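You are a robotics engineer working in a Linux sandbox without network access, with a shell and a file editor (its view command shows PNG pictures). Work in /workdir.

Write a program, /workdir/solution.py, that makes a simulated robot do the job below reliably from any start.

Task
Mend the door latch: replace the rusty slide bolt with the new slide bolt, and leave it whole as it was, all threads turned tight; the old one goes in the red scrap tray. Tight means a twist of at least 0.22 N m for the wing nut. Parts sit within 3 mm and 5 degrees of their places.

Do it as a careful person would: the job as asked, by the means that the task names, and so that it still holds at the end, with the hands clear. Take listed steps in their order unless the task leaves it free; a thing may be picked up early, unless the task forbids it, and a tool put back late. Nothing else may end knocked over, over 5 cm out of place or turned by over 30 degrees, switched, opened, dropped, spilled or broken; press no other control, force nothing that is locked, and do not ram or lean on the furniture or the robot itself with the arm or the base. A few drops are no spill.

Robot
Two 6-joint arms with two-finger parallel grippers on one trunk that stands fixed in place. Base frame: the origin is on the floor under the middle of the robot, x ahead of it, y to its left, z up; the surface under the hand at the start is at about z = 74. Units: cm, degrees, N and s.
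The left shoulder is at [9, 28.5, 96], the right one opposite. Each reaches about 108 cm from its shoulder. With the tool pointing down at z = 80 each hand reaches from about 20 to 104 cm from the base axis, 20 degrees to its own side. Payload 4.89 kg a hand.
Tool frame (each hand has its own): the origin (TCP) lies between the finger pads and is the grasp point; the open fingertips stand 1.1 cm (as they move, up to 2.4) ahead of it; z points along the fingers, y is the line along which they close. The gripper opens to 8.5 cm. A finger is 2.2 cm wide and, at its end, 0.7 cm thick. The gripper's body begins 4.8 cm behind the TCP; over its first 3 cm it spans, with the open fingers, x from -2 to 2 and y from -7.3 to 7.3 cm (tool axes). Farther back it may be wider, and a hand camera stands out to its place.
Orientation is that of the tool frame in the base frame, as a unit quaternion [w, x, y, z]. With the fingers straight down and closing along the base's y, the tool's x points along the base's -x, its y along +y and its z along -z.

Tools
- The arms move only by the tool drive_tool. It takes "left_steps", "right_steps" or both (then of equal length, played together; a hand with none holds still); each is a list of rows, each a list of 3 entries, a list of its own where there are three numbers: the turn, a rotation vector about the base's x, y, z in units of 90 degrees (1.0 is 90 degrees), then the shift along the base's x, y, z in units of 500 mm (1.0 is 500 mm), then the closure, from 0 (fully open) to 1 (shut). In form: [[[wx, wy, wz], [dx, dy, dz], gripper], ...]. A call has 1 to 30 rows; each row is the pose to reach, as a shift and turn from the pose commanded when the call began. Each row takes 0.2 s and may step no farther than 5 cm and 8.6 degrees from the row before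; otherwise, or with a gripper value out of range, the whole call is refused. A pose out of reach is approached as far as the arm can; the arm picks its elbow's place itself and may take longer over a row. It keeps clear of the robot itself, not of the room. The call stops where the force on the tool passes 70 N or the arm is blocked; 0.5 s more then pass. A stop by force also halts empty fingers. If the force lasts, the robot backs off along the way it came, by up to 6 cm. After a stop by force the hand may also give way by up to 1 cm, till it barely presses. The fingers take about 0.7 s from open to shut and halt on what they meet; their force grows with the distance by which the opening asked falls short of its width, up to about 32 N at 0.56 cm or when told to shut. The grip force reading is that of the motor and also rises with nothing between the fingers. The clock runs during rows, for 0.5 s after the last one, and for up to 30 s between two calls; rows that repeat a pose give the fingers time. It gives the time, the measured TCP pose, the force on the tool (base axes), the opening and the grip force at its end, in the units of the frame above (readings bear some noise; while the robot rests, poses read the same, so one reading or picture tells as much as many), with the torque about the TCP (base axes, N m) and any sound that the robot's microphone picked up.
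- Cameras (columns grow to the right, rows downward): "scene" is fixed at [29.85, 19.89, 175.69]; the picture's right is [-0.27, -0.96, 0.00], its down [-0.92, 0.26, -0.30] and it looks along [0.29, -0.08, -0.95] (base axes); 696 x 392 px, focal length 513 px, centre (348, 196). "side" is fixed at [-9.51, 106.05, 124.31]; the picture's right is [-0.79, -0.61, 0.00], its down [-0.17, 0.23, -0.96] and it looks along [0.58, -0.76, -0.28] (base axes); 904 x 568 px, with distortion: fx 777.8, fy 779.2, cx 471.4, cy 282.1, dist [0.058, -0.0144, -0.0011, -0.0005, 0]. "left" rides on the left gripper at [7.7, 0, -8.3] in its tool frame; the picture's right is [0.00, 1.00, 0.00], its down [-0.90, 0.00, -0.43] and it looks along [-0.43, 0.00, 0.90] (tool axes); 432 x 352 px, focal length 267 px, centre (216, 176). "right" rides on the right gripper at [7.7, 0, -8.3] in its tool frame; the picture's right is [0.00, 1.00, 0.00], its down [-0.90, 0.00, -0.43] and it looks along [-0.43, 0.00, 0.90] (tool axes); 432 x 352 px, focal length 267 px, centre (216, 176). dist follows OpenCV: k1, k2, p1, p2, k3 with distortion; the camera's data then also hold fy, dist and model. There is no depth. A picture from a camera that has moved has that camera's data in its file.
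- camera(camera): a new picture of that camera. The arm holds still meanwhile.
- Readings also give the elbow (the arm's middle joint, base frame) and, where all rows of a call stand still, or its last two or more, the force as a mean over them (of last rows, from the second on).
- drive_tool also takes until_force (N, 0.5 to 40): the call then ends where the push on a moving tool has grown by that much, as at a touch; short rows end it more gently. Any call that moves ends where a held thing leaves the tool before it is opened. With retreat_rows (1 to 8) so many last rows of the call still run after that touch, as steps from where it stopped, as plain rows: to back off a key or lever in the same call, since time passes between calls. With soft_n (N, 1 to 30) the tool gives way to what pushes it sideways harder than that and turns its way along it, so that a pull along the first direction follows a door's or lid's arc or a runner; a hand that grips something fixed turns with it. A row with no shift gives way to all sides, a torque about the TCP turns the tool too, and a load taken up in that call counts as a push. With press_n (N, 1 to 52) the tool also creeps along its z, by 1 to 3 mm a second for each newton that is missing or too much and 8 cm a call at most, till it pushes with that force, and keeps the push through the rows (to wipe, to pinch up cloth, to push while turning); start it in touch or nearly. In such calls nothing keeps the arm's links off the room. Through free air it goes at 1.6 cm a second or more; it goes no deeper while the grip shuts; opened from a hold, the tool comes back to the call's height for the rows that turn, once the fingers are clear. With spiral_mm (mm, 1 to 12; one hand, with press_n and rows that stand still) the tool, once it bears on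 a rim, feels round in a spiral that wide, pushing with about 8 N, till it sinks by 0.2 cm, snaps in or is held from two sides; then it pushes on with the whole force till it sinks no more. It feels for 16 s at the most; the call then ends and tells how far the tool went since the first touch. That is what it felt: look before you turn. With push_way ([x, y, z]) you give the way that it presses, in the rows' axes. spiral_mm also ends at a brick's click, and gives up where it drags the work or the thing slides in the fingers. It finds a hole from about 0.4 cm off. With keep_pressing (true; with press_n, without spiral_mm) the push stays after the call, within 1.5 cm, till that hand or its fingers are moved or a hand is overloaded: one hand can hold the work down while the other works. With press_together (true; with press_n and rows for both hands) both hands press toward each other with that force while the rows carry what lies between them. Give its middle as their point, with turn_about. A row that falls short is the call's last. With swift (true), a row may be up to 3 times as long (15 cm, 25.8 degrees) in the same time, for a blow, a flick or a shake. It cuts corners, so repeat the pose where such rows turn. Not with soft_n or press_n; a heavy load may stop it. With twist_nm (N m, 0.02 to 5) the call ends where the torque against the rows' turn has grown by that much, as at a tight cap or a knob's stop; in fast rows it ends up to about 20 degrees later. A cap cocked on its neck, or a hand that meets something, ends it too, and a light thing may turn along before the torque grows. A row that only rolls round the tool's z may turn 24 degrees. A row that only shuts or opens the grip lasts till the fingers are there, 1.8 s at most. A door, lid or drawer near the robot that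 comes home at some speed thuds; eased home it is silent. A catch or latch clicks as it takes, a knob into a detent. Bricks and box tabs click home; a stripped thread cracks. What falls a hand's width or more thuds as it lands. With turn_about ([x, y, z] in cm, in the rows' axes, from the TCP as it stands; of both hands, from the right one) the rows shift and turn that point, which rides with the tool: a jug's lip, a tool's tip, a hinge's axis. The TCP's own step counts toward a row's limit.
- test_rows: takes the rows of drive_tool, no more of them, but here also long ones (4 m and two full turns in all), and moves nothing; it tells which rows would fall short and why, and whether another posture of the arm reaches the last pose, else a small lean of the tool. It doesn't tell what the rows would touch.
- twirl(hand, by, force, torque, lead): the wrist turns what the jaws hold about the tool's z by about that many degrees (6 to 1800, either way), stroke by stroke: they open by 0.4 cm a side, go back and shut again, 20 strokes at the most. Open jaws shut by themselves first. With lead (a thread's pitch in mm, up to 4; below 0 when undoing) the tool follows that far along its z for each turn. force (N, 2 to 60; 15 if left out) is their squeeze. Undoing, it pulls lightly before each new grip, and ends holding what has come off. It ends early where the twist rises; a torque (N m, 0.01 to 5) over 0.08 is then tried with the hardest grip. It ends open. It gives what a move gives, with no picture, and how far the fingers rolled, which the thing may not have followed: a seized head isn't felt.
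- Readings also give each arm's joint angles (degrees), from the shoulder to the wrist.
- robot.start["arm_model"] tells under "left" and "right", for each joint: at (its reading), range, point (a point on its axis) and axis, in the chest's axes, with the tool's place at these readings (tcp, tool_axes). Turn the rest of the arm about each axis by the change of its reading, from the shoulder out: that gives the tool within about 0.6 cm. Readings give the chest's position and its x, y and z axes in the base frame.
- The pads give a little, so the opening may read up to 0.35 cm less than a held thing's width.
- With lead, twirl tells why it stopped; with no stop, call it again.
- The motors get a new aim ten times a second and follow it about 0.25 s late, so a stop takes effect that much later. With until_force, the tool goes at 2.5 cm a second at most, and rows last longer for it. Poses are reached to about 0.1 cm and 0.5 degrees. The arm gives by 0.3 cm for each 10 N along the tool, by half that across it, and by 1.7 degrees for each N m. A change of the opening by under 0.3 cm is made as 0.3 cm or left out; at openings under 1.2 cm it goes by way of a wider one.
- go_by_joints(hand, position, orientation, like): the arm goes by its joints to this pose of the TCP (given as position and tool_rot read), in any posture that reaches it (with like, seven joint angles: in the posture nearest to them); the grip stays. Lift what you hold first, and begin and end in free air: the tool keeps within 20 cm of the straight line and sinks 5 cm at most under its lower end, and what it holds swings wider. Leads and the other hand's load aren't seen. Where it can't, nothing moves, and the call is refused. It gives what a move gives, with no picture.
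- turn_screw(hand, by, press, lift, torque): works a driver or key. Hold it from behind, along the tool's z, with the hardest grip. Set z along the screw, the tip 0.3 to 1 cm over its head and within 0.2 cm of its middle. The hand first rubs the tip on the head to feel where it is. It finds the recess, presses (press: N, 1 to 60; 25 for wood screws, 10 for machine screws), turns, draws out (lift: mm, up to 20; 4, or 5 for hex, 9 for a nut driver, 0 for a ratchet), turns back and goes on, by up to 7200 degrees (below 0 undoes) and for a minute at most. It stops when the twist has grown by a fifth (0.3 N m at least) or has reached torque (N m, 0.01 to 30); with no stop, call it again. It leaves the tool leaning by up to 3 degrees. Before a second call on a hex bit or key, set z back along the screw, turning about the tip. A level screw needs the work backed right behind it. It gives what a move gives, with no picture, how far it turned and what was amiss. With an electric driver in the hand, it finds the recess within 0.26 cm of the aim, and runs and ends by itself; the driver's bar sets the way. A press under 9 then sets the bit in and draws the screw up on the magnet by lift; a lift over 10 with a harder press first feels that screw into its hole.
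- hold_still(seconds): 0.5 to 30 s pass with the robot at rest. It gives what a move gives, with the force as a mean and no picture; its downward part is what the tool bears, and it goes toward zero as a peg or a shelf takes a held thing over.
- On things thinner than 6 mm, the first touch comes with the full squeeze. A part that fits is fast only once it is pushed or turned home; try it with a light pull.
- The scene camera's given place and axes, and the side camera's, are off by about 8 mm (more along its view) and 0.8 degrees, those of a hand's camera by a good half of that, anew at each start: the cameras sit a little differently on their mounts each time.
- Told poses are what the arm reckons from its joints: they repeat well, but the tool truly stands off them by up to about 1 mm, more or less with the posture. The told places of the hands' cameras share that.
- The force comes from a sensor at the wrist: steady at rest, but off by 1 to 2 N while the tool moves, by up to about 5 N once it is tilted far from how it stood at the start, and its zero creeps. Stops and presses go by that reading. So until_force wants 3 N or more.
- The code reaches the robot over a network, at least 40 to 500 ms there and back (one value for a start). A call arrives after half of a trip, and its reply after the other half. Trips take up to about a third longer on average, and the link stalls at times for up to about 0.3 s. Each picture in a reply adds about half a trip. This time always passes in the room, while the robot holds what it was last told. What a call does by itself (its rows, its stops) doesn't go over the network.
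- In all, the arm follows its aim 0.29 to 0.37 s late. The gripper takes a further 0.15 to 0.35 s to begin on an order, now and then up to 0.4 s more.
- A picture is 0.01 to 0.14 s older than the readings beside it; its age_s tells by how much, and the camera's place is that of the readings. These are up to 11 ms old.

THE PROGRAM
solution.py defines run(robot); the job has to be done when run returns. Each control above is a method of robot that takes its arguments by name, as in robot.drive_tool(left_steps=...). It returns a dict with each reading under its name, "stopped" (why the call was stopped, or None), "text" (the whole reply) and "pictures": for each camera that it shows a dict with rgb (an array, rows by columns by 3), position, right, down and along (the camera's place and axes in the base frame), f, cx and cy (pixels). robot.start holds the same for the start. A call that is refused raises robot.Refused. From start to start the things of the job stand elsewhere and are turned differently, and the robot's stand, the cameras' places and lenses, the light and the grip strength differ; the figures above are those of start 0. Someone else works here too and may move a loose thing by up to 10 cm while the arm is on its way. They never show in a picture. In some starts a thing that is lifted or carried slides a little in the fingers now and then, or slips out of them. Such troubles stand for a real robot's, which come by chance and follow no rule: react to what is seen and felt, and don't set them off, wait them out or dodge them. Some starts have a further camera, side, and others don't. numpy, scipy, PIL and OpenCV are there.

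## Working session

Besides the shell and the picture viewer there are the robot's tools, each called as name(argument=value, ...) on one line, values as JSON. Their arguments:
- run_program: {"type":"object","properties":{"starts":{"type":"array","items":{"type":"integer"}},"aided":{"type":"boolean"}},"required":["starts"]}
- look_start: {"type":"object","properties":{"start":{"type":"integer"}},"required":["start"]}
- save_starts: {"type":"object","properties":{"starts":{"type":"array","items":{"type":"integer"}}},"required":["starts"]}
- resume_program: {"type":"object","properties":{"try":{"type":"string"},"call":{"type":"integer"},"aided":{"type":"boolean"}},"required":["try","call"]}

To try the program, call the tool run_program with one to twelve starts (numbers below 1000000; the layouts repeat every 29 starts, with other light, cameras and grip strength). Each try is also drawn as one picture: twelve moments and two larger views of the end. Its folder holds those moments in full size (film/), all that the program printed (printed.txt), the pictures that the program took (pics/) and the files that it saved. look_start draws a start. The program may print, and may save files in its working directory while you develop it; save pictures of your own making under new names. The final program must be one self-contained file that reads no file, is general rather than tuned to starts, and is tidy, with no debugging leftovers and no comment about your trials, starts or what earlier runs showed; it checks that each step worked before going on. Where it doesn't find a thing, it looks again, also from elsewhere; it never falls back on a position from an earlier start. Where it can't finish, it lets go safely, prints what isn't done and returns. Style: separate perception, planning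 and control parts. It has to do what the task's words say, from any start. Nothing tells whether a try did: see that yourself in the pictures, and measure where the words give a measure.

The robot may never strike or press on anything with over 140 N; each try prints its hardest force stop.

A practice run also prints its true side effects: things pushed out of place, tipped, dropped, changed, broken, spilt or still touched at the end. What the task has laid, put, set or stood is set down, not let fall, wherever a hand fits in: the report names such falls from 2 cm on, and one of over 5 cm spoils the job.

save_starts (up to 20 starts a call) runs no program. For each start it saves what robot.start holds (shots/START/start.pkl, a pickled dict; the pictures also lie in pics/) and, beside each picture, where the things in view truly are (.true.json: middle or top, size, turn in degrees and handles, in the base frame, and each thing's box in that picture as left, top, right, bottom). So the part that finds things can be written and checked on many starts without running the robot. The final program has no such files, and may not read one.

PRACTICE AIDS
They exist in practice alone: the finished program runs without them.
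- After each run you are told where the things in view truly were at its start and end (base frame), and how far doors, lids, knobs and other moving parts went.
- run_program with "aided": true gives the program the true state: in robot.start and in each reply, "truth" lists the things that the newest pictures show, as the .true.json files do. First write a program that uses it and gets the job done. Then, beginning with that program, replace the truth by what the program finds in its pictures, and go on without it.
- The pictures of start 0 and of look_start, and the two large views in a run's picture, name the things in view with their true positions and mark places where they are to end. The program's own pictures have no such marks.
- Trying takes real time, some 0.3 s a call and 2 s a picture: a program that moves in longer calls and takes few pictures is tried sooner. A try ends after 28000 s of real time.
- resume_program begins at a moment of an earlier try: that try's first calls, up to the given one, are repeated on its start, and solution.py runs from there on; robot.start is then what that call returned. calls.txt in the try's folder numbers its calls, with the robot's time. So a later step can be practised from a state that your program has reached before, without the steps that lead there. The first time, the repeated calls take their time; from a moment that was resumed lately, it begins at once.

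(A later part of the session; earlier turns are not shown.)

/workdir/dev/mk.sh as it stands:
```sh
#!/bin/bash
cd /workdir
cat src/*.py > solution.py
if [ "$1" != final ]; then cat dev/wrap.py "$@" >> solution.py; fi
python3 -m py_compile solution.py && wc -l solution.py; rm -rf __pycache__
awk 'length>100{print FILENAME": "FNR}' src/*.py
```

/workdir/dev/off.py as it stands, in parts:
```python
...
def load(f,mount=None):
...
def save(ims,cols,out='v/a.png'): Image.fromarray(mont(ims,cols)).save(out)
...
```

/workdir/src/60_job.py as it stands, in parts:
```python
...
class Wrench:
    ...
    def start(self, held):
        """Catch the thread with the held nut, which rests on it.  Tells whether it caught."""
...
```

```bash
cd /workdir; cp solution.py dev/solution_v38.py; rm -rf dev/src_v38; cp -r src dev/src_v38; cat src/*.py | md5sum; ls -la src; sed -n 875,1135p solution.py
```

```text
28cecd877f342dc3c6402b18bf28f628  -
total 100
drwxr-xr-x  2 agent agent  4096 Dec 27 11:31 .
drwxr-xr-x 10 agent agent  4096 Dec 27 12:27 ..
-rw-r--r--  1 agent agent   372 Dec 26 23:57 00_head.py
-rw-r--r--  1 agent agent  7794 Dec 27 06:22 10_geometry.py
-rw-r--r--  1 agent agent 10834 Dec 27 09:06 20_models.py
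-rw-r--r--  1 agent agent 20452 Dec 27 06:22 30_perception.py
-rw-r--r--  1 agent agent 12449 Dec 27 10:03 40_planning.py
-rw-r--r--  1 agent agent  4533 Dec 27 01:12 50_control.py
-rw-r--r--  1 agent agent 23314 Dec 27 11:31 60_job.py


# ---------------------------------------------------------------------------
# Planning: places, grasps and paths
# ---------------------------------------------------------------------------

# A held thing can slide this far before it leaves the fingers; it is carried that much higher.
MOST_SLIDE = 2.4
MOST_YAW = 125.0
MOST_LEAN = 60.0
# Behind the latch stands the leaflet.  Things swing only up to this far behind its middle.
FRONT_OF_LEAFLET = 8.0


class Place:
    """Where a thing is to go, and how it is set down there.

    It may first touch up to `gap` above its place; each of the `shifts` is one try.
    A `rim` round the place stands that much higher.
    """

    gap = MOST_SLIDE - 0.2
    rim = 0.0
    shifts = [(0, 0, 0)] * 2
    exact = False

    def __init__(self, kit, thing):
        self.kit, self.thing = kit, thing
        self.anchor, self.set_down = kit.board, False

    def offsets(self, grasp):
        """The poses, relative to the anchor, in which the thing may be set down; best first."""
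        raise NotImplementedError

    def holds(self):
        """Whether the thing is there."""
        raise NotImplementedError


class Seat(Place):
    """A part's own place on the latch, with a tolerance along each of its axes."""

    gap = 0.4
    shifts = [(0, 0, 0)] + [(x, y, 0) for x, y in [*circle(0, 0, 0.07, 4), *circle(0, 0, 0.14, 6)]]
    exact = True

    def __init__(self, kit, thing, offset, tolerance=0.17):
        super().__init__(kit, thing)
        self.offset, self.tolerance = offset, tolerance

    @property
    def pose(self):
        return self.anchor.pose @ self.offset

    def offsets(self, grasp):
        return [self.offset]

    def holds(self):
        off = np.abs(inverse(self.pose) @ self.thing.pose)[:3, 3]
        return np.all(off < self.tolerance) and angle_between(self.thing.pose, self.pose) < 2.5


class Stud(Seat):
    """A wing nut's place.  The nut is set down on the start of the thread."""

    gap = 0.25

    def __init__(self, kit, nut, side):
        super().__init__(kit, nut, pose(side * STUD_OFFSET, 0, NUT_SEAT), 0.2)
        nut.stud, self.tight = self, False

    def offsets(self, grasp):
        """The hand stands upright, with a clockwise half turn ahead of it."""
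        offset = raised(self.offset, THREAD_START - NUT_SEAT) @ pose(yaw=90 - yaw_of(grasp.hand))
        return [offset] if tilt_of(grasp.hand) < 5 else []

    def carries(self):
        """Whether the nut is on this stud at all."""
        local = inverse(self.pose) @ self.thing.pose
        return np.hypot(*local[:2, 3]) < 0.4 and abs(local[2, 3]) < 1.2 and tilt_of(local) < 15

    def holds(self):
        return self.tight and distance(self.thing.pose, self.pose) < self.tolerance


class Scrap(Place):
    """The floor of the scrap tray."""

    rim = TRAY_RIM - TRAY_FLOOR

    def __init__(self, kit, thing):
        super().__init__(kit, thing)
        self.anchor = kit.tray

    def offsets(self, grasp):
        return [pose(z=TRAY_FLOOR, yaw=yaw) for yaw in (90, -90)]

    def holds(self):
        """The thing has been set down, and lies on the floor rather than on the rim."""
        corners = transform(inverse(self.anchor.pose) @ self.thing.pose, self.thing.shape.corners)
        return (self.set_down and np.all(np.abs(corners[:, :2]) < TRAY_HALF_SIZE)
                and self.thing.middle[2] < TABLE + TRAY_RIM - 0.2)


class Spot(Place):
    """Free table in front of the latch, near a wished point and away from shunned ones."""

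    def __init__(self, kit, thing, wish, shunned=()):
        super().__init__(kit, thing)
        self.wish, self.shunned = wish, shunned

    def point(self):
        room = max(np.hypot(*self.thing.shape.corners[:, :2].T).max() + 1.5,
                   9.0 if tilt_of(self.thing.pose) > 30 else 5.0)
        taken = np.vstack([transform(inverse(self.anchor.pose) @ other.pose, other.shape.points)
                           for other in self.kit.besides(self.thing)] + list(self.shunned))
        points = patch(np.arange(-31, -12), np.arange(-26, 27), 0)
        gaps = np.array([np.hypot(*(taken - point)[:, :2].T).min() for point in points])
        costs = np.hypot(*(points[:, :2] - self.wish).T) + 100 * np.maximum(room - gaps, 0)
        return points[costs.argmin()]

    def offsets(self, grasp):
        """The thing is set down as upright as the hand can lean for."""
        axis, offsets = np.cross(grasp.hand[:3, 2], (0, 0, 1)) + 1e-9, []
        for excess in {max(tilt_of(grasp.hand) - lean, 0) for lean in (MOST_LEAN - 2, 48, 35, 0)}:
            tipped = nudged(np.eye(4), turn=np.radians(excess) * axis / np.linalg.norm(axis))
            tipped = raised(tipped, -transform(tipped, self.thing.shape.corners)[:, 2].min())
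            offsets += [pose(*self.point, yaw) @ tipped for yaw in both_ways(45, 90, 135) + [180]]
        return sorted(offsets, key=lambda offset: round(tilt_of(offset)))

    def holds(self):
        corners = transform(inverse(self.anchor.pose) @ self.thing.pose, self.thing.shape.corners)
        return (tilt_of(self.thing.pose) < 4 and abs(self.thing.pose[2, 3] - TABLE) < 0.2
                and corners[:, 0].max() < -10.0)


def headroom_of(grasp, hand, terrain):
    """How far the gripper stays above the terrain: on its way in, and once it has shut."""
    wide, shut = (gripper_shape(opening, True) for opening in (grasp.opening, grasp.width))
    return min(terrain.headroom(wide, hand @ pose(z=1.5)), terrain.headroom(wide, hand),
               terrain.headroom(shut, hand))


def improvised_grasps(thing, terrain):
    """Grasps for a thing that lies tipped over or hemmed in, as deep as the terrain allows."""
    for pinch, way in itertools.product(thing.pinches, (1, -1)):
        contacts = transform(thing.pose, pinch)
        x, y, z = way * (contacts[1] - contacts[0])
        yaw, slope = np.degrees([np.arctan2(-x, y), np.arctan2(z, np.hypot(x, y))])
        rolls = {roll for roll in (0, round(slope / 2), round(slope)) if abs(slope - roll) < 25}
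        angles = [(0, lean) for lean in both_ways(15, 33, 46)] + [(12, 0), (-12, 0)]
        for roll, (turn, lean), aside, play in itertools.product(
                rolls, angles, both_ways(0.4, 0.8), (1.5, 0.7)):
            hand = pose(*contacts.mean(0), yaw + turn, 0, roll) @ pose(pitch=lean)
            hand = hand @ pose(aside, 0, 1.4)
            if tilt_of(hand) > MOST_LEAN or abs(yaw_of(hand)) > MOST_YAW:
                continue
            width = round(abs(hand[:3, 1] @ (x, y, z)), 1)
            grasp = Grasp(hand, pinch.mean(0), width, play=play)
            hand = raised(hand, max(-headroom_of(grasp, hand, terrain), 0))
            bite = bite_of(thing, inverse(thing.pose) @ hand, pinch, width)
            if bite > (0.2 if lean else 0):
                skew = 4 * max(abs(slope - roll) - 9, 0) + abs(turn)
                drawback = 25 + skew + 100 * max(0.5 - bite, 0) - 8 * play
                yield Grasp(inverse(thing.pose) @ hand, grasp.pinch, width, drawback, play)


def bite_of(thing, hand, pinch, width):
    """How far within the pads a pinch lies; 0 if they would shut on something else first."""
    x, y, z = transform(inverse(hand), thing.shape.surface).T
    tip = fingertip_level(width)
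    if np.any((np.abs(x) < PAD_HALF + 0.1) & (z > tip - 0.1) & (np.abs(y) > width / 2 + 0.3)):
        return 0.0
    x, _, z = transform(inverse(hand), pinch).T
    return min(z.min() - tip, PAD_HALF - np.abs(x).max())


def transfers(place, grasp_in_use=None):
    """The ways to bring a thing to a place, as (grasp, offset, hand poses); best first."""
    thing, ways = place.thing, []
    terrain = Terrain(place.kit.besides(thing), 0.2)
    grasps = [grasp_in_use] if grasp_in_use else list(thing.grasps)
    if thing.on_stud:
        grasps = [grasp for grasp in grasps if tilt_of(grasp.hand) < 5]
    elif not (grasp_in_use or place.exact):
        grasps += improvised_grasps(thing, terrain)
    for grasp in grasps:
        start = thing.pose @ grasp.hand
        misses = thing.misses_like(start)
        for rank, offset in enumerate(place.offsets(grasp)):
            hands = [place.anchor.pose @ offset @ grasp.hand] + ([] if grasp_in_use else [start])
            if all(abs(yaw_of(hand)) <= MOST_YAW and tilt_of(hand) <= MOST_LEAN for hand in hands):
                topples = np.interp(tilt_of(offset), (0, 43, 50, 180), (0, 20, 110, 160))
                cost = grasp.drawback + 30 * misses + rank + topples + sum(
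                    0.5 * tilt_of(hand) + 0.1 * max(abs(yaw_of(hand)) - 80, 0) for hand in hands)
                ways.append((cost, grasp, offset, hands))
    for _, grasp, offset, hands in sorted(ways, key=lambda way: way[0]):
        if all(headroom_of(grasp, hand, terrain) > -0.02 for hand in hands):
            yield grasp, offset, hands


def clamps_other(kit, thing, hand, width):
    """Whether fingers that have shut to that width lie against something else than the thing."""
    fingers = gripper_shape(round(width, 1), True)
    return Terrain(kit.besides(thing), 0.2).headroom(fingers, hand) < -0.5


def pressing_hands(thing):
    """Hand poses in which the shut fingertips bear on a thing: squarely, then with their rims.

    High points near its middle come first, since it tips least under a push there.
    """
    top, fingers, tip = Terrain([thing], 0.2), gripper_shape(0, True), fingertip_level(0)
    steps = np.arange(-2.5, 2.6, 0.5)
    for half in (0.2, 0.8):
        ends = Shape([box(-half, half, -half / 2, half / 2, tip, tip + 0.2)])
        hands = [pose(*(thing.middle + spot), yaw)
                 for spot in patch(steps, steps, 0) for yaw in both_ways(30, 60, 90)]
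        hands = [raised(hand, -top.headroom(ends, hand)) for hand in hands]
        hands.sort(key=lambda hand: np.hypot(*(hand[:3, 3] - thing.middle)[:2]) - hand[2, 3])
        yield from (hand for hand in hands
                    if top.headroom(fingers, hand) > -0.2 and not thing.misses_like(hand))


def dragging_hands(kit, thing):
    """From and to where the shut fingertips can draw a hemmed-in thing towards the open.

    A way that has been tried in vain comes last.
    """
    others, points = kit.besides(thing), transform(thing.pose, thing.shape.points)
    taken = np.vstack([transform(other.pose, other.shape.surface) for other in others])
    walls = KDTree(taken[taken[:, 2] > points[:, 2].min() + 0.3, :2])

    def promise(shift):
        tried = sum(np.hypot(*((thing.middle - goal)[:2] + shift)) < 2.5 for goal in thing.drags)
        room = sum(walls.query(points[:, :2] + share * shift)[0].min() for share in shares)
        return room - 100 * tried

    shares = (0, 0.2, 0.4, 0.7, 1)
    shifts = sorted(circle(0, 0, 3, 16), key=promise, reverse=True)
    terrain, fingers = Terrain(others, 0.2), gripper_shape(0, True)
    for shift, hand in itertools.product(shifts, pressing_hands(thing)):
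        if all(terrain.headroom(fingers, nudged(hand, (*(share * shift), 0))) > 0.1
               for share in shares):
            return hand, nudged(hand, (*shift, 0))
    return None


def route(start, goal, front):
    """The corners of a way that turns and goes sideways only at x up to `front`."""
    return [start, *(nudged(end, (min(front - end[0, 3], 0), 0, 0)) for end in (start, goal)), goal]


def carrying_path(place, held, width, start, goal):
    """Hand poses from above start to above goal that keep the held thing low, but clear."""
    kit, thing = place.kit, place.thing
    terrain = Terrain(kit.besides(thing), 1.5)
    gripper = gripper_shape(width, True)
    middle = pose(*transform(held, thing.shape.middle))
    front = kit.board.pose[0, 3] + FRONT_OF_LEAFLET - thing.shape.radius
```

```bash
cd /workdir; sed -n 1135,1254p solution.py; grep -n -A62 "^def recognise" solution.py
```

```text
    front = kit.board.pose[0, 3] + FRONT_OF_LEAFLET - thing.shape.radius
    corners = route(start @ middle, goal @ middle, front)
    hands = [start] + [frame @ inverse(middle) for frame in spread(corners, 1.5, 6)]
    heights = np.array([hand[2, 3] + max(MOST_SLIDE - terrain.headroom(thing.shape, hand @ held),
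                                         1.0 - terrain.headroom(gripper, hand)) for hand in hands])
    heights[-1] = max(heights[-1], goal[2, 3] + place.rim + MOST_SLIDE)
    heights = np.minimum(np.maximum.accumulate(heights), np.maximum.accumulate(heights[::-1])[::-1])
    index = np.arange(len(hands))
    return [raised(hand, (heights - 1.5 * np.abs(index - k)).max() - hand[2, 3])
            for k, hand in enumerate(hands)]


# ---------------------------------------------------------------------------
# Control: one arm
#
# The hand's frame is the tool's, turned over: its z points up along the
# fingers, and at yaw 0 its camera is on the robot's side.
# ---------------------------------------------------------------------------

WIDE = 8.52
SHUT = 0.0
MOST_ROWS = 30


class Setback(Exception):
    """A step went wrong, and may be tried again."""


class Arm:
    """Drives one arm, and keeps track of the pose and opening that it was last told."""

    def __init__(self, robot, side):
        self.robot, self.side = robot, side
        self.readings = robot.start
        self.mount = Mount(inverse(self.hand) @ camera_pose(robot.start["pictures"][side]))
        self.aim, self.opening = self.hand, WIDE

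    @property
    def hand(self):
        w, x, y, z = self.readings[f"{self.side}_tool_rot"]
        hand = pose(*self.readings[f"{self.side}_position"])
        hand[:3, :3] = Rotation.from_quat([x, y, z, w]).as_matrix() @ np.diag([-1, 1, -1])
        return hand

    @property
    def width(self):
        return self.readings[f"{self.side}_width"]

    @property
    def force(self):
        return np.array(self.readings[f"{self.side}_ft_force"])

    @property
    def twist(self):
        return self.readings[f"{self.side}_moment"][2]

    def look(self):
        picture = self.robot.camera(camera=self.side)["pictures"][self.side]
        return View(picture, self.mount, self.hand, self.width)

    def rows(self, steps):
        """The robot's rows for steps of (pose, opening), as arguments of a call."""
        rows, before = [], np.zeros(3)
        for goal, opening in steps:
            turn = Rotation.from_matrix(goal[:3, :3] @ self.aim[:3, :3].T).as_rotvec(degrees=True)
            if np.linalg.norm(turn - before) > 180:
                turn *= 1 - 360 / np.linalg.norm(turn)
            before = turn
            shift = goal[:3, 3] - self.aim[:3, 3]
            rows.append([(turn / 90).tolist(), (shift / 50).tolist(), 1 - opening / WIDE])
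        return {f"{self.side}_steps": rows}

    def reaches(self, goal):
        steps = [(between(self.aim, goal, k / 4), self.opening) for k in range(1, 5)]
        return "fall short" not in self.robot.test_rows(**self.rows(steps))["text"]

    def drive(self, *legs, **limits):
        """Play legs of (poses, opening).  Returns why the robot stopped on the way, or None."""
        steps = [(goal, opening) for poses, opening in legs for goal in poses]
        for first in range(0, len(steps), MOST_ROWS):
            batch = steps[first:first + MOST_ROWS]
            self.readings = self.robot.drive_tool(**self.rows(batch), **limits)
            self.opening = batch[-1][1]
            if self.readings["stopped"]:
                hand, line = self.hand, spread([self.aim, *(goal for goal, _ in batch)], 0.03, 0.4)
                self.aim = min([self.aim, *line],
                               key=lambda p: distance(p, hand) + 0.05 * angle_between(p, hand))
                return self.readings["stopped"]
            self.aim = batch[-1][0]
        return None

    def move(self, *corners, stride=4.0, opening=None):
        """Go through free air by these corners, and make up for what the arm ends off."""
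        opening = self.opening if opening is None else opening
        for _ in range(3):
            poses = spread([self.aim, *corners], stride)
            stopped = self.drive((poses + poses[-1:], opening))
            if stopped or np.linalg.norm(self.force) > 15:
                raise Setback(stopped or "the hand met something on its way")
            off = self.hand[:3, 3] - self.aim[:3, 3]
            if np.linalg.norm(off) < 0.17 and angle_between(self.hand, self.aim) < 1.0:
                self.aim = nudged(self.aim, 0.3 * off,
                                  (0, 0, 0.3 * np.radians(yaw_of(self.hand) - yaw_of(self.aim))))
                return
            self.aim, corners = self.hand, corners[-1:]

    def feel(self, goal, force, stride):
        """Go straight to a pose, but stop at that much force.  Tells whether it stopped."""
        poses = spread([self.aim, goal], stride)
        return self.drive((poses, self.opening), until_force=force) is not None

    def set_opening(self, opening):
        self.drive(([self.aim] * 3, opening))

    def grips(self, least, most):
        """Whether the fingers are shut on something of that width."""
        return self.opening == SHUT and max(least, 0.2) < self.width < most


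# ---------------------------------------------------------------------------
810:def recognise(views, thing, kit, centre, expected=None):
811-    """A thing's pose from views of the ground round a centre, or None.
812-
813-    It is sought where it is expected, then upright nearby, then as after a fall.
814-    """
815-    others = kit.besides(thing)
816-    cell, terrain = 0.2 if thing.shape.radius < 5 else 0.35, Terrain(others, 0)
817-
818-    def candidates():
819-        yield [] if expected is None else [expected]
820-        yield search(views, thing, others, centre, 12, cell, 6)
821-        if thing.leans:
822-            yield search(views, thing, others, centre, 10, 1.5 * cell, 4, thing.leans, keep=16)
823-
824-    def merit(entry):
825-        """Fainter edges will do where a thing's own colour shows and it rests on something."""
826-        score, place = entry
827-        coloured = thing.colour != "grey" and colour_share(views, thing, place) > 0.8
828-        seated = tilt_of(place) < 5 and abs(place[2, 3] - TABLE - thing.seat) < 0.3
829-        rests = seated or abs(terrain.headroom(thing.shape, place)) < 0.4
830-        return score + 0.12 * (coloured and rests)
831-
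832-    found = []
833-    for starts in candidates():
834-        found += [(score, place) for score, place in fits(views, thing, starts, others, FREE)
835-                  if terrain.headroom(thing.shape, place) < 1.2]
836-        if any(score > SURE for score, _ in found):
837-            break
838-    best = max(found, key=merit, default=None)
839-    if best is None or merit(best) < FOUND:
840-        return None
841-    score, place = best
842-    levels = kit.levels_for(thing, place[:3, 3])
843-    level = levels[np.abs(levels - place[2, 3]).argmin()]
844-    if tilt_of(place) < 8 and abs(level - place[2, 3]) < (0.6 if level == levels[0] else 0.25):
845-        flat = fit(views, thing, levelled(place, level), others, FLAT, (5, 3, 2, 2))
846-        if support(views, thing, flat, others) > score - (0.12 if level == levels[0] else 0.05):
847-            return flat
848-    return place
849-
850-
851-def leaflet_pose(views, kit):
852-    """The pose of the leaflet behind the latch, or None if the views don't show it."""
853-    centre = kit.board.pose[:2, 3] + (22, 0)
854-    starts = search(views, kit.leaflet, [kit.board], centre, 16, 0.6, yaws=range(-18, 19, 3))
855-    score, place = best_fit(views, kit.leaflet, starts, [], FLAT, (14, 10, 7, 5, 3, 2))
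856-    return place if score > FOUND else None
857-
858-
859-def pose_in_hand(view, thing, expected):
860-    """The support and the pose of a held thing, which may have slid or turned in the fingers."""
861-    pivot = view.hand @ pose(z=-1.2)
862-
863-    def attempt(play, *choices):
864-        starts = [pivot @ pose(x, 0, -slide, yaw, pitch) @ inverse(pivot) @ expected
865-                  for x, slide, yaw, pitch in itertools.product(*choices)]
866-        return best_fit([view], thing, starts, (), play, (7, 4, 3, 2, 2), view.hand)
867-
868-    slides = 0.4 * np.arange(6)
869-    slid = attempt((0.05, 0.1, 0.6, 1e-4, 1e-4, 5), [0], slides, both_ways(3, 12, 22), [0])
870-    turned = attempt((0.1, 0.1, 0.6, 2, 10, 5), [0], slides[::2], [0], [0])
871-    if max(slid[0], turned[0]) < 0.55:
872-        turned = attempt((0.3, 0.1, 1, 2, 10, 10), both_ways(0.5, 1), slides[::2],
```

```bash
cd /workdir; sed -i 's/pose(yaw=90 - yaw_of(grasp.hand))/pose(yaw=124 - yaw_of(grasp.hand))/' src/40_planning.py; grep -n "124 - yaw" src/40_planning.py; dev/mk.sh
```

```text
74:        offset = raised(self.offset, THREAD_START - NUT_SEAT) @ pose(yaw=124 - yaw_of(grasp.hand))
1883 solution.py
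```

run_program(starts=[726,725,724,727], aided=true)

```text
start 726: the program ran to its end; ended at 1129 s after 546 calls; force stops 0; side effects: none; picture: runs/039_start726/film.png
truly, at the start (base frame, cm): new slide bolt middle [73.1, 25.3, 76.0], turned -78.0 degrees; latch cover middle [74.5, -5.0, 78.7], turned -90.0 degrees; wing nut middle [70.1, -5.0, 78.8], turned -90.0 degrees; wing nut middle [78.9, -5.0, 78.8], turned -90.0 degrees; rusty slide bolt middle [74.5, -4.2, 78.6], turned -90.0 degrees; red scrap tray top [75.5, -32.5, 74.4], turned -90.0 degrees; red scrap tray middle [75.5, -32.5, 75.5], turned -90.0 degrees
truly, at the end (base frame, cm): new slide bolt middle [74.4, -4.3, 78.6], turned -90.0 degrees; latch cover middle [74.5, -4.9, 78.7], turned -90.0 degrees; wing nut middle [70.1, -5.0, 78.8], turned -95.0 degrees; wing nut middle [78.9, -5.0, 78.8], turned -94.0 degrees; rusty slide bolt middle [75.4, -32.3, 76.4], turned 0.0 degrees; red scrap tray top [75.5, -32.5, 74.4], turned -90.0 degrees
wing nut: it slipped in the fingers
The latch is mended.
calls 546 clock 1128.8 pics 98

start 725: the program ran to its end; ended at 949 s after 541 calls; force stops 0; side effects: none; picture: runs/039_start725/film.png
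truly, at the start (base frame, cm): new slide bolt middle [57.8, 30.5, 76.0], turned -159.0 degrees; latch cover middle [69.5, 10.0, 78.7], turned -90.0 degrees; wing nut middle [65.1, 10.0, 78.8], turned -90.0 degrees; wing nut middle [73.9, 10.0, 78.8], turned -90.0 degrees; rusty slide bolt middle [69.5, 10.8, 78.6], turned -90.0 degrees; red scrap tray top [70.5, -17.5, 74.4], turned -90.0 degrees; red scrap tray middle [70.5, -17.5, 75.5], turned -90.0 degrees; leaflet middle [92.7, 14.8, 87.3], turned -93.0 degrees
truly, at the end (base frame, cm): new slide bolt middle [69.5, 10.7, 78.6], turned -90.0 degrees; latch cover middle [69.5, 10.0, 78.7], turned -90.0 degrees; wing nut middle [65.1, 10.0, 78.8], turned -91.0 degrees; wing nut middle [73.9, 10.0, 78.8], turned -95.0 degrees; rusty slide bolt middle [70.4, -17.4, 76.4], turned 0.0 degrees; red scrap tray top [70.5, -17.5, 74.4], turned -90.0 degrees
wing nut: it slipped in the fingers
wing nut: it slipped in the fingers
new bolt: it slipped in the fingers
The latch is mended.
calls 541 clock 949.3 pics 97

start 724: the program ran to its end; ended at 919 s after 493 calls; force stops 0; side effects: none; picture: runs/039_start724/film.png
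truly, at the start (base frame, cm): new slide bolt middle [48.5, 12.9, 76.0], turned -138.0 degrees; latch cover middle [64.5, -5.0, 78.7], turned -90.0 degrees; wing nut middle [60.1, -5.0, 78.8], turned -90.0 degrees; wing nut middle [68.9, -5.0, 78.8], turned -90.0 degrees; rusty slide bolt middle [64.5, -4.2, 78.6], turned -90.0 degrees; red scrap tray top [65.5, -32.5, 74.4], turned -90.0 degrees; red scrap tray middle [65.5, -32.5, 75.5], turned -90.0 degrees; leaflet middle [91.5, 2.2, 87.3], turned -93.0 degrees
truly, at the end (base frame, cm): new slide bolt middle [64.5, -4.3, 78.6], turned -90.0 degrees; latch cover middle [64.6, -5.0, 78.7], turned -90.0 degrees; wing nut middle [60.1, -5.0, 78.8], turned 88.0 degrees; wing nut middle [68.9, -5.0, 78.8], turned -95.0 degrees; rusty slide bolt middle [65.4, -32.3, 76.4], turned 0.0 degrees; red scrap tray top [65.5, -32.5, 74.4], turned -90.0 degrees; red scrap tray middle [65.5, -32.5, 75.5], turned -90.0 degrees
The latch is mended.
calls 493 clock 918.7 pics 89

start 727: the program ran to its end; ended at 978 s after 482 calls; force stops 0; side effects: none; picture: runs/039_start727/film.png
truly, at the start (base frame, cm): new slide bolt middle [43.0, 23.5, 76.0], turned 92.0 degrees; latch cover middle [69.5, 10.0, 78.7], turned -90.0 degrees; wing nut middle [65.1, 10.0, 78.8], turned -90.0 degrees; wing nut middle [73.9, 10.0, 78.8], turned -90.0 degrees; rusty slide bolt middle [69.5, 10.8, 78.6], turned -90.0 degrees; red scrap tray top [70.5, -17.5, 74.4], turned -90.0 degrees; red scrap tray middle [70.5, -17.5, 75.5], turned -90.0 degrees; leaflet middle [91.5, 14.9, 87.3], turned -86.0 degrees
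truly, at the end (base frame, cm): new slide bolt middle [69.6, 10.7, 78.6], turned -90.0 degrees; latch cover middle [69.5, 9.9, 78.7], turned -90.0 degrees; wing nut middle [65.1, 10.0, 78.8], turned 88.0 degrees; wing nut middle [73.9, 10.0, 78.8], turned -95.0 degrees; rusty slide bolt middle [70.8, -17.4, 76.4], turned 0.0 degrees; red scrap tray top [70.5, -17.5, 74.4], turned -90.0 degrees
The latch is mended.
calls 482 clock 977.4 pics 86
```

```bash
cd /workdir; for s in 724 727; do f=runs/039_start$s/log.txt; for n in $(grep -n "do_up True" $f | cut -d: -f1); do echo "---- $s"; sed -n "$((n-21)),${n}p" $f | cut -c1-170 | sed 's/F \[[^]]*\]//'; done; done; grep -h "test:" runs/039_*/log.txt | cut -c1-200 | head
```

```text
---- 724
[372 683]      r grip_again<wind_back 12  (68.85 -5.01 80.69 y90.1 t0.2) w1.68  M [ 0.05  0.02 -0.04]  
[373 688]      r turn<do_up 23 {'twist_nm': 0.2} (68.88 -5.04 80.63 y-89.8 t0.6) w1.68  M [ 0.06 -0.08 -0.01]  
[374 693]      r grip_again<wind_back 12  (68.86 -5.02 80.63 y90.2 t0.4) w1.68  M [ 0.08 -0.09 -0.03]  
[375 699]      r turn<do_up 23 {'twist_nm': 0.2} (68.87 -5.03 80.62 y-89.8 t0.5) w1.56  M [ 0.16 -0.08  0.06]  
[376 703]      r grip_again<wind_back 12  (68.85 -5.03 80.61 y90.2 t0.5) w1.56  M [ 0.03  0.   -0.05]  
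[377 704]      r turn<do_up 23 {'twist_nm': 0.2} (68.85 -5.05 80.61 y83.4 t0.2) w1.60  M [ 0.2  -0.08 -0.25] stopped in row 3 (right hand): the torque g
[378 706]      r turn<turn_in 1  (68.85 -5.04 80.61 y80.9 t0.2) w1.56  M [0.22 0.   0.05]  
[379 707]      r turn<turn_in 1  (68.85 -5.04 80.61 y78.4 t0.2) w1.60  M [0.15 0.03 0.17]  
[380 708]      r turn<turn_in 1  (68.85 -5.03 80.60 y75.6 t0.3) w1.60  M [ 0.02 -0.05  0.28]  
[381 709]      r turn<turn_in 1  (68.85 -5.02 80.60 y72.5 t0.2) w1.60  M [ 0.18 -0.06  0.3 ]  
[382 710]      r turn<turn_in 1  (68.85 -5.02 80.60 y69.7 t0.2) w1.64  M [0.11 0.09 0.38]  
[383 711]      r turn<turn_in 1  (68.85 -5.02 80.60 y66.7 t0.3) w1.64  M [ 0.2  -0.05  0.41]  
[384 712]      r turn<turn_in 1  (68.85 -5.02 80.60 y64.0 t0.2) w1.64  M [-0.07 -0.03  0.43]  
[385 713]      r turn<turn_in 1  (68.86 -5.02 80.60 y61.1 t0.1) w1.64  M [0.39 0.11 0.5 ]  
[386 714]      r set_opening<tighten 3  (68.87 -5.02 80.62 y60.7 t0.1) w1.64  M [0.35 0.14 0.34]  
[387 716]      r turn<turn_in 1  (68.87 -5.02 80.62 y58.2 t0.1) w1.64  M [0.46 0.01 0.49]  
[388 717]      r set_opening<tighten 3  (68.86 -5.02 80.62 y57.9 t0.2) w1.64  M [ 0.36 -0.02  0.33]  
[389 718]      r turn<turn_in 1  (68.86 -5.01 80.61 y55.3 t0.2) w1.68  M [-0.27 -0.03  0.61]  
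[390 719]      r set_opening<tighten 3  (68.86 -5.01 80.61 y54.9 t0.3) w1.68  M [-0.01 -0.09  0.53]  
[391 721]      r set_opening<tighten 3  (68.86 -5.01 80.61 y54.8 t0.4) w1.64  M [-0.02 -0.08  0.47]  
[391 721] tighten True h3.74 cpu 0.0
[391 721] do_up True h3.74 cpu 0.3
---- 724
[449 844]      r turn<do_up 8 {'twist_nm': 0.2} (60.09 -5.01 80.61 y-90.0 t0.4) w1.68  M [ 0.19 -0.07 -0.01]  
[450 848]      r grip_again<wind_back 12  (60.07 -5.09 80.59 y90.1 t0.3) w1.68  M [ 0.16 -0.01 -0.05]  
[451 854]      r turn<do_up 23 {'twist_nm': 0.2} (60.07 -5.00 80.50 y-90.2 t0.4) w1.68  M [0.1  0.02 0.  ]  
[452 858]      r grip_again<wind_back 12  (60.07 -5.09 80.52 y90.2 t0.4) w1.68  M [ 0.16 -0.04 -0.02]  
[453 864]      r turn<do_up 23 {'twist_nm': 0.2} (60.09 -5.11 80.50 y-89.5 t0.5) w1.60  M [0.17 0.02 0.15]  
[454 869]      r grip_again<wind_back 12  (60.07 -5.05 80.52 y90.2 t0.2) w1.60  M [0.13 0.03 0.06]  
[455 870]      r turn<do_up 23 {'twist_nm': 0.2} (60.07 -5.05 80.52 y83.4 t0.2) w1.56  M [ 0.13 -0.04 -0.22] stopped in row 3 (right hand): the torque g
[456 871]      r turn<turn_in 1  (60.07 -5.05 80.52 y81.6 t0.2) w1.56  M [ 0.07 -0.07  0.14]  
[457 872]      r turn<turn_in 1  (60.07 -5.05 80.52 y78.8 t0.2) w1.60  M [0.12 0.02 0.24]  
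[458 873]      r turn<turn_in 1  (60.05 -5.03 80.51 y75.8 t0.2) w1.64  M [ 0.12 -0.05  0.36]  
[459 874]      r turn<turn_in 1  (60.05 -5.03 80.51 y72.9 t0.2) w1.64  M [0.28 0.1  0.37]  
[460 875]      r turn<turn_in 1  (60.05 -5.03 80.51 y69.9 t0.1) w1.64  M [0.24 0.12 0.41]  
[461 876]      r turn<turn_in 1  (60.05 -5.03 80.51 y66.9 t0.1) w1.64  M [0.38 0.07 0.41]  
[462 877]      r turn<turn_in 1  (60.06 -5.03 80.51 y64.0 t0.1) w1.64  M [0.35 0.03 0.43]  
[463 878]      r turn<turn_in 1  (60.06 -5.03 80.51 y61.3 t0.1) w1.68  M [-0.15 -0.14  0.51]  
[464 879]      r set_opening<tighten 3  (60.06 -5.03 80.51 y60.9 t0.1) w1.64  M [0.3  0.06 0.44]  
[465 880]      r set_opening<tighten 3  (60.06 -5.03 80.51 y60.9 t0.3) w1.64  M [ 0.1  -0.05  0.25]  
[466 882]      r turn<turn_in 1  (60.06 -5.03 80.51 y58.4 t0.2) w1.68  M [-0.23 -0.04  0.62]  
[467 883]      r set_opening<tighten 3  (60.06 -5.03 80.51 y58.2 t0.3) w1.68  M [-0.2  -0.09  0.5 ]  
[468 884]      r set_opening<tighten 3  (60.06 -5.03 80.51 y58.2 t0.3) w1.64  M [-0.18 -0.09  0.44]  
[468 884] tighten True h3.74 cpu 0.0
[468 884] do_up True h3.74 cpu 0.3
---- 727
[360 730]      l grip_again<wind_back 12  (73.85 9.98 80.64 y89.8 t0.2) w1.67  M [0.05 0.04 0.01]  
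[361 736]      l turn<do_up 23 {'twist_nm': 0.2} (73.86 9.98 80.60 y-89.8 t0.3) w1.67  M [0.11 0.03 0.05]  
[362 741]      l grip_again<wind_back 12  (73.86 9.96 80.62 y90.1 t0.3) w1.67  M [0.   0.04 0.01]  
[363 747]      l turn<do_up 23 {'twist_nm': 0.2} (73.86 10.00 80.57 y-89.8 t0.2) w1.57  M [ 0.06 -0.05  0.14]  
[364 752]      l grip_again<wind_back 12  (73.87 9.97 80.48 y90.0 t0.1) w1.57  M [0.   0.03 0.  ]  
[365 753]      l turn<do_up 23 {'twist_nm': 0.2} (73.87 9.97 80.48 y81.0 t0.1) w1.57  M [ 0.07  0.   -0.15] stopped in row 3 (left hand): the torque gre
[366 754]      l turn<turn_in 1  (73.87 9.97 80.48 y79.1 t0.1) w1.60  M [0.02 0.08 0.19]  
[367 755]      l turn<turn_in 1  (73.87 9.97 80.48 y76.2 t0.2) w1.60  M [0.09 0.03 0.28]  
[368 756]      l turn<turn_in 1  (73.87 9.97 80.48 y73.0 t0.2) w1.60  M [0.07 0.06 0.35]  
[369 758]      l turn<turn_in 1  (73.87 9.97 80.48 y70.3 t0.2) w1.64  M [ 0.   -0.03  0.41]  
[370 759]      l turn<turn_in 1  (73.87 9.97 80.48 y67.3 t0.2) w1.64  M [ 0.07 -0.06  0.42]  
[371 760]      l turn<turn_in 1  (73.87 9.97 80.48 y64.3 t0.2) w1.64  M [-0.04 -0.05  0.53]  
[372 761]      l set_opening<tighten 3  (73.87 9.97 80.48 y63.9 t0.2) w1.64  M [0.24 0.06 0.26]  
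[373 762]      l turn<turn_in 1  (73.87 9.97 80.48 y61.6 t0.2) w1.64  M [-0.1  -0.07  0.52]  
[374 764]      l set_opening<tighten 3  (73.87 9.97 80.48 y61.2 t0.2) w1.64  M [0.31 0.14 0.33]  
[375 765]      l turn<turn_in 1  (73.87 9.97 80.48 y58.6 t0.2) w1.64  M [0.29 0.12 0.54]  
[376 767]      l set_opening<tighten 3  (73.87 9.98 80.48 y58.2 t0.2) w1.64  M [0.24 0.   0.34]  
[377 768]      l turn<turn_in 1  (73.87 9.97 80.47 y55.8 t0.2) w1.67  M [-0.11  0.04  0.69]  
[378 769]      l set_opening<tighten 3  (73.87 9.98 80.47 y55.4 t0.2) w1.67  M [0.36 0.03 0.45]  
[379 771]      l set_opening<tighten 3  (73.87 9.97 80.47 y55.3 t0.2) w1.64  M [-0.23 -0.03  0.38]  
[379 771] tighten True h3.74 cpu 0.0
[379 771] do_up True h3.74 cpu 0.3
---- 727
[438 906]      l grip_again<wind_back 12  (65.03 10.01 80.63 y90.0 t0.3) w1.67  M [0.06 0.03 0.01]  
[439 911]      l turn<do_up 23 {'twist_nm': 0.2} (65.02 9.99 80.56 y-89.9 t0.2) w1.67  M [ 0.06 -0.04  0.04]  
[440 916]      l grip_again<wind_back 12  (65.03 9.98 80.58 y90.2 t0.2) w1.67  M [ 0.06 -0.02  0.01]  
[441 922]      l turn<do_up 23 {'twist_nm': 0.2} (65.03 10.01 80.53 y-89.7 t0.2) w1.57  M [0.03 0.02 0.18]  
[442 927]      l grip_again<wind_back 12  (65.04 9.98 80.49 y90.2 t0.2) w1.60  M [ 0.03 -0.02  0.02]  
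[443 928]      l turn<do_up 23 {'twist_nm': 0.2} (65.04 9.97 80.49 y84.3 t0.1) w1.57  M [ 0.08  0.02 -0.15] stopped in row 3 (left hand): the torque gre
[444 929]      l turn<turn_in 1  (65.04 9.98 80.49 y82.1 t0.2) w1.60  M [0.01 0.03 0.19]  
[445 930]      l turn<turn_in 1  (65.04 9.98 80.49 y79.4 t0.2) w1.60  M [0.06 0.01 0.27]  
[446 931]      l turn<turn_in 1  (65.04 9.98 80.49 y76.4 t0.2) w1.60  M [ 0.09 -0.03  0.36]  
[447 932]      l turn<turn_in 1  (65.04 9.98 80.49 y73.6 t0.2) w1.64  M [ 0.14 -0.06  0.37]  
[448 934]      l turn<turn_in 1  (65.04 9.98 80.49 y70.5 t0.1) w1.64  M [ 0.1 -0.1  0.4]  
[449 935]      l turn<turn_in 1  (65.05 9.98 80.49 y67.7 t0.2) w1.64  M [ 0.04 -0.05  0.42]  
[450 936]      l turn<turn_in 1  (65.05 9.98 80.49 y64.8 t0.1) w1.64  M [-0.02 -0.11  0.48]  
[451 937]      l set_opening<tighten 3  (65.05 9.98 80.49 y64.4 t0.2) w1.64  M [-0.22 -0.1   0.3 ]  
[452 938]      l turn<turn_in 1  (65.05 9.98 80.49 y61.8 t0.1) w1.64  M [-0.09 -0.18  0.54]  
[453 940]      l set_opening<tighten 3  (65.05 9.98 80.48 y61.4 t0.1) w1.64  M [0.34 0.05 0.38]  
[454 942]      l set_opening<tighten 3  (65.05 9.98 80.48 y61.3 t0.2) w1.64  M [0.37 0.01 0.31]  
[455 943]      l turn<turn_in 1  (65.05 9.98 80.48 y59.0 t0.1) w1.67  M [-0.23 -0.07  0.62]  
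[456 944]      l set_opening<tighten 3  (65.05 9.98 80.48 y58.5 t0.3) w1.67  M [0.32 0.06 0.46]  
[457 946]      l set_opening<tighten 3  (65.05 9.98 80.48 y58.5 t0.3) w1.64  M [-0.2   0.    0.39]  
[457 946] tighten True h3.74 cpu 0.0
[457 946] do_up True h3.74 cpu 0.3
```

```bash
cd /workdir; grep -vE "^\[[0-9]+ [0-9]+\]    " runs/039_start726/log.txt | grep -E "wing nut|===|raised" | grep -v "^.*fits " | cut -c1-200 | head -60; ls runs/038_start726/pics | grep png | tr '\n' ' ' | cut -c1-2500; python3 -c "
import pickle
d=pickle.load(open('shots/0/start.pkl','rb'))
print([ (j['range']) for j in d['arm_model']['left']['joints']] if 'joints' in d['arm_model']['left'] else d['arm_model']['left'])"
```

```text
[67 108] recognise wing nut (70.09 -5.03 77.72 y-179.8 t0.0) cpu 2.2
[67 108] locate wing nut (70.09 -5.03 77.72 y-179.8 t0.0) err [-0.01 -0.03 -0.02] yaw 0.2 truetilt 0.0 cpu 2.3
[69 108] plan Spot wing nut -> ('right', '(0.00 0.00 2.72 y90.0 t0.0)', 1.67, '(-22.00 -14.00 0.00 y0.0 t0.0)') cpu 0.1
[100 217] pick wing nut held (0.00 0.00 -2.72 y-90.0 t0.0) err [0.03 0.05 0.04] yaw -4.1 truetilt 0.0 cpu 0.2
[105 228] put wing nut True (52.57 -19.08 74.12 y-0.1 t0.2) cpu 0.1
[115 240] recognise wing nut (52.55 -19.15 74.00 y3.9 t0.0) cpu 0.1
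[115 240] locate wing nut (52.55 -19.15 74.00 y3.9 t0.0) err [-0.05 -0.05 -0.04] yaw -0.1 truetilt 0.0 cpu 0.2
[115 240] bring === wing nut Spot done cpu 2.9
[122 249] recognise wing nut (78.85 -5.05 77.72 y-0.0 t0.0) cpu 1.9
[122 249] locate wing nut (78.85 -5.05 77.72 y-0.0 t0.0) err [-0.05 -0.05 -0.02] yaw -0.0 truetilt 0.0 cpu 1.9
[124 249] plan Spot wing nut -> ('right', '(0.00 0.00 2.72 y-90.0 t0.0)', 1.67, '(-15.00 -14.00 0.00 y0.0 t0.0)') cpu 0.1
[155 357] pick wing nut held (0.00 0.00 -2.72 y90.0 t0.0) err [-0.01 -0.03 -0.06] yaw -1.3 truetilt 0.0 cpu 0.2
[157 361] put raised Setback('it slipped in the fingers')
[166 371] recognise wing nut (76.60 -5.79 78.97 y47.2 t125.6) cpu 2.1
[173 380] recognise wing nut (76.59 -5.83 79.00 y46.7 t124.9) cpu 0.1
[173 380] locate wing nut (76.59 -5.83 79.00 y46.7 t124.9) err [-0.05 -0.11 -0.  ] yaw 6.7 truetilt 126.0 cpu 2.3
[173 380] plan Spot wing nut -> None cpu 1.3
[173 380] plan Spot wing nut -> None cpu 1.2
[187 410] recognise wing nut (77.36 -5.28 78.75 y47.2 t101.4) cpu 2.0
[187 410] locate wing nut (77.36 -5.28 78.75 y47.2 t101.4) err [ 0.05 -0.09  0.04] yaw 21.2 truetilt 90.0 cpu 2.0
[187 410] plan Spot wing nut -> None cpu 1.4
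[187 410] plan Spot wing nut -> None cpu 1.4
[201 443] recognise wing nut (77.93 -2.62 78.49 y43.9 t91.5) cpu 2.0
[201 443] locate wing nut (77.93 -2.62 78.49 y43.9 t91.5) err [-0.01 -0.1  -0.04] yaw 16.9 truetilt 90.0 cpu 2.1
[203 443] plan Spot wing nut -> ('right', '(1.80 -0.34 1.41 y-20.9 t93.2)', np.float64(3.9), '(-15.00 -14.00 0.49 y45.0 t35.2)') cpu 1.3
[209 457] pick wing nut held (1.50 0.26 -1.78 y21.7 t93.2) err [ 0.11 -0.04 -0.03] yaw 17.5 truetilt 90.0 cpu 0.1
[214 471] put wing nut True (59.58 -19.01 74.49 y45.1 t35.7) cpu 0.1
[224 485] recognise wing nut (59.79 -18.88 74.00 y47.3 t0.0) cpu 0.8
[224 485] locate wing nut (59.79 -18.88 74.00 y47.3 t0.0) err [-0.01 -0.08 -0.04] yaw 0.3 truetilt 0.0 cpu 0.9
[224 485] bring === wing nut Spot done cpu 17.4
[254 528] bring === cover Spot done cpu 0.7
[305 612] bring === rusty bolt Scrap done cpu 11.4
[345 685] bring === new bolt Seat done cpu 4.7
[375 734] bring === cover Seat done cpu 0.8
[382 742] recognise wing nut (59.81 -18.89 74.00 y47.5 t0.0) cpu 0.1
[382 742] locate wing nut (59.81 -18.89 74.00 y47.5 t0.0) err [ 0.01 -0.09 -0.04] yaw 0.5 truetilt 0.0 cpu 0.2
[384 742] plan Stud wing nut -> ('right', '(0.00 0.00 2.72 y-90.0 t0.0)', 1.67, '(4.40 0.00 4.50 y-146.0 t0.0)') cpu 0.0
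[390 754] pick wing nut held (-0.03 -0.03 -2.70 y89.9 t0.3) err [-0.05 -0.11 -0.04] yaw 0.2 truetilt 0.0 cpu 0.1
[393 763] pose_in_hand wing nut 0.66 (78.91 -5.04 81.44 y-146.1 t0.1) expected (78.91 -5.05 81.43 y-146.1 t0.1) err [ 0.01 -0.04  0.  ] yaw -0.1 truetilt 0.0 cpu 0.1
[436 896] put wing nut True (78.93 -5.02 77.74 y-35.3 t0.0) cpu 0.6
[446 907] recognise wing nut (78.86 -5.02 77.72 y175.9 t0.0) cpu 2.3
[453 918] recognise wing nut (78.88 -5.05 77.72 y-4.3 t0.0) cpu 2.1
[453 918] locate wing nut (78.88 -5.05 77.72 y-4.3 t0.0) err [-0.02 -0.05 -0.02] yaw -0.3 truetilt 0.0 cpu 4.6
[453 918] bring === wing nut Stud done cpu 5.4
[460 929] recognise wing nut (52.56 -19.16 74.00 y4.1 t0.0) cpu 0.1
[460 929] locate wing nut (52.56 -19.16 74.00 y4.1 t0.0) err [-0.04 -0.06 -0.04] yaw 0.1 truetilt 0.0 cpu 0.2
[462 929] plan Stud wing nut -> ('right', '(0.00 0.00 2.72 y-90.0 t0.0)', 1.67, '(-4.40 0.00 4.50 y-146.0 t0.0)') cpu 0.0
[468 940] pick wing nut held (-0.04 -0.04 -2.66 y90.3 t0.5) err [-0.   -0.03 -0.04] yaw 0.0 truetilt 0.0 cpu 0.1
[472 952] pose_in_hand wing nut 0.68 (70.07 -5.05 81.45 y-146.4 t0.3) expected (70.06 -5.05 81.46 y-146.2 t0.3) err [ 0.07 -0.05  0.01] yaw -0.4 truetilt 1.0 cpu 0.2
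[520 1089] put wing nut True (70.12 -5.06 77.74 y-37.3 t0.0) cpu 0.6
[531 1102] recognise wing nut (70.05 -5.04 77.72 y175.0 t0.0) cpu 2.0
[538 1113] recognise wing nut (70.08 -5.04 77.72 y174.9 t0.0) cpu 0.1
[538 1113] locate wing nut (70.08 -5.04 77.72 y174.9 t0.0) err [-0.02 -0.04 -0.02] yaw -0.1 truetilt 0.0 cpu 2.2
[538 1113] bring === wing nut Stud done cpu 3.1
[545 1121] bring === new bolt Seat done cpu 3.4
000_left.png 000_right.png 000_scene.png 000_side.png 004_scene.png 008_right.png 011_right.png 015_right.png 018_right.png 022_right.png 025_right.png 029_right.png 034_left.png 038_left.png 042_left.png 045_left.png 049_left.png 053_left.png 056_scene.png 060_right.png 063_right.png 066_scene.png 070_left.png 073_left.png 079_right.png 083_right.png 088_right.png 132_right.png 142_right.png 146_right.png 150_right.png 153_right.png 158_right.png 203_right.png 206_right.png 210_right.png 213_right.png 218_right.png 222_right.png 225_right.png 235_right.png 238_right.png 242_right.png 245_right.png 250_right.png 253_right.png 257_right.png 261_right.png 264_right.png 274_right.png 277_right.png 281_right.png 284_right.png 289_right.png 292_right.png 296_right.png 299_right.png 304_right.png 308_right.png 311_right.png 321_right.png 324_right.png 328_right.png 331_right.png 336_left.png 340_left.png 344_left.png 348_left.png 351_left.png 356_left.png 360_left.png 370_right.png 373_right.png 378_right.png 381_right.png 385_right.png 389_right.png 392_right.png 402_right.png 405_right.png 409_right.png 412_right.png 416_right.png 420_right.png 423_right.png 478_right.png 481_right.png 485_right.png 488_right.png 492_right.png 495_right.png 500_right.png 503_right.png 507_right.png 511_right.png 514_right.png 567_right.png 570_right.png 574_right.png 577_right.png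 581_right.png 584_right.png 
{'at': [-12.63, 7.18, 0.0, 94.33, 101.47, 90.01, -12.61], 'range': [[-170.0, 170.0], [-95.0, 112.0], [0.0, 0.0], [2.0, 164.0], [-66.0, 273.0], [-170.0, 170.0], [-175.0, 175.0]], 'point': [[6.0, 42.0, 0.0], [9.02, 28.53, 0.0], [9.02, 28.53, 0.0], [11.34, 42.48, 42.17], [48.82, 50.88, 34.34], [51.6, 38.48, 34.34], [61.35, 40.67, 24.33]], 'axis': [[0.0, 0.0, -1.0], [-0.2186, 0.9758, 0.0], [0.0, 0.0, 0.0], [-0.2186, 0.9758, 0.0], [0.2186, -0.9758, 0.0], [0.9758, 0.2186, -0.0008], [0.0008, -0.0001, 1.0]], 'slides': [False, False, False, False, False, False, False], 'tcp': [61.34, 40.67, 10.13], 'tool_axes': [[-1.0, -0.0003, 0.0008], [-0.0003, 1.0, 0.0001], [-0.0008, 0.0001, -1.0]]}
```

```bash
cd /workdir; python3 - <<'E'
from PIL import Image, ImageDraw
import glob
names=[142,146,150,153,206,210,222,225,235,238,242,245,250,253,261,264,274,277,281,284,402,405,409,412,416,420,423,478,481,485,488,492,495,500,503,507]
W,H=288,235
im=Image.new('RGB',(W*6,H*6))
for k,n in enumerate(names):
    f=glob.glob(f'runs/038_start726/pics/{n:03d}_*.png')[0]
    t=Image.open(f).convert('RGB').resize((W,H)); ImageDraw.Draw(t).text((4,4),str(n),fill=(255,255,0))
    im.paste(t,(W*(k%6),H*(k//6)))
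im.save('v/swap726.png')
E
```

```text
(no output)
```

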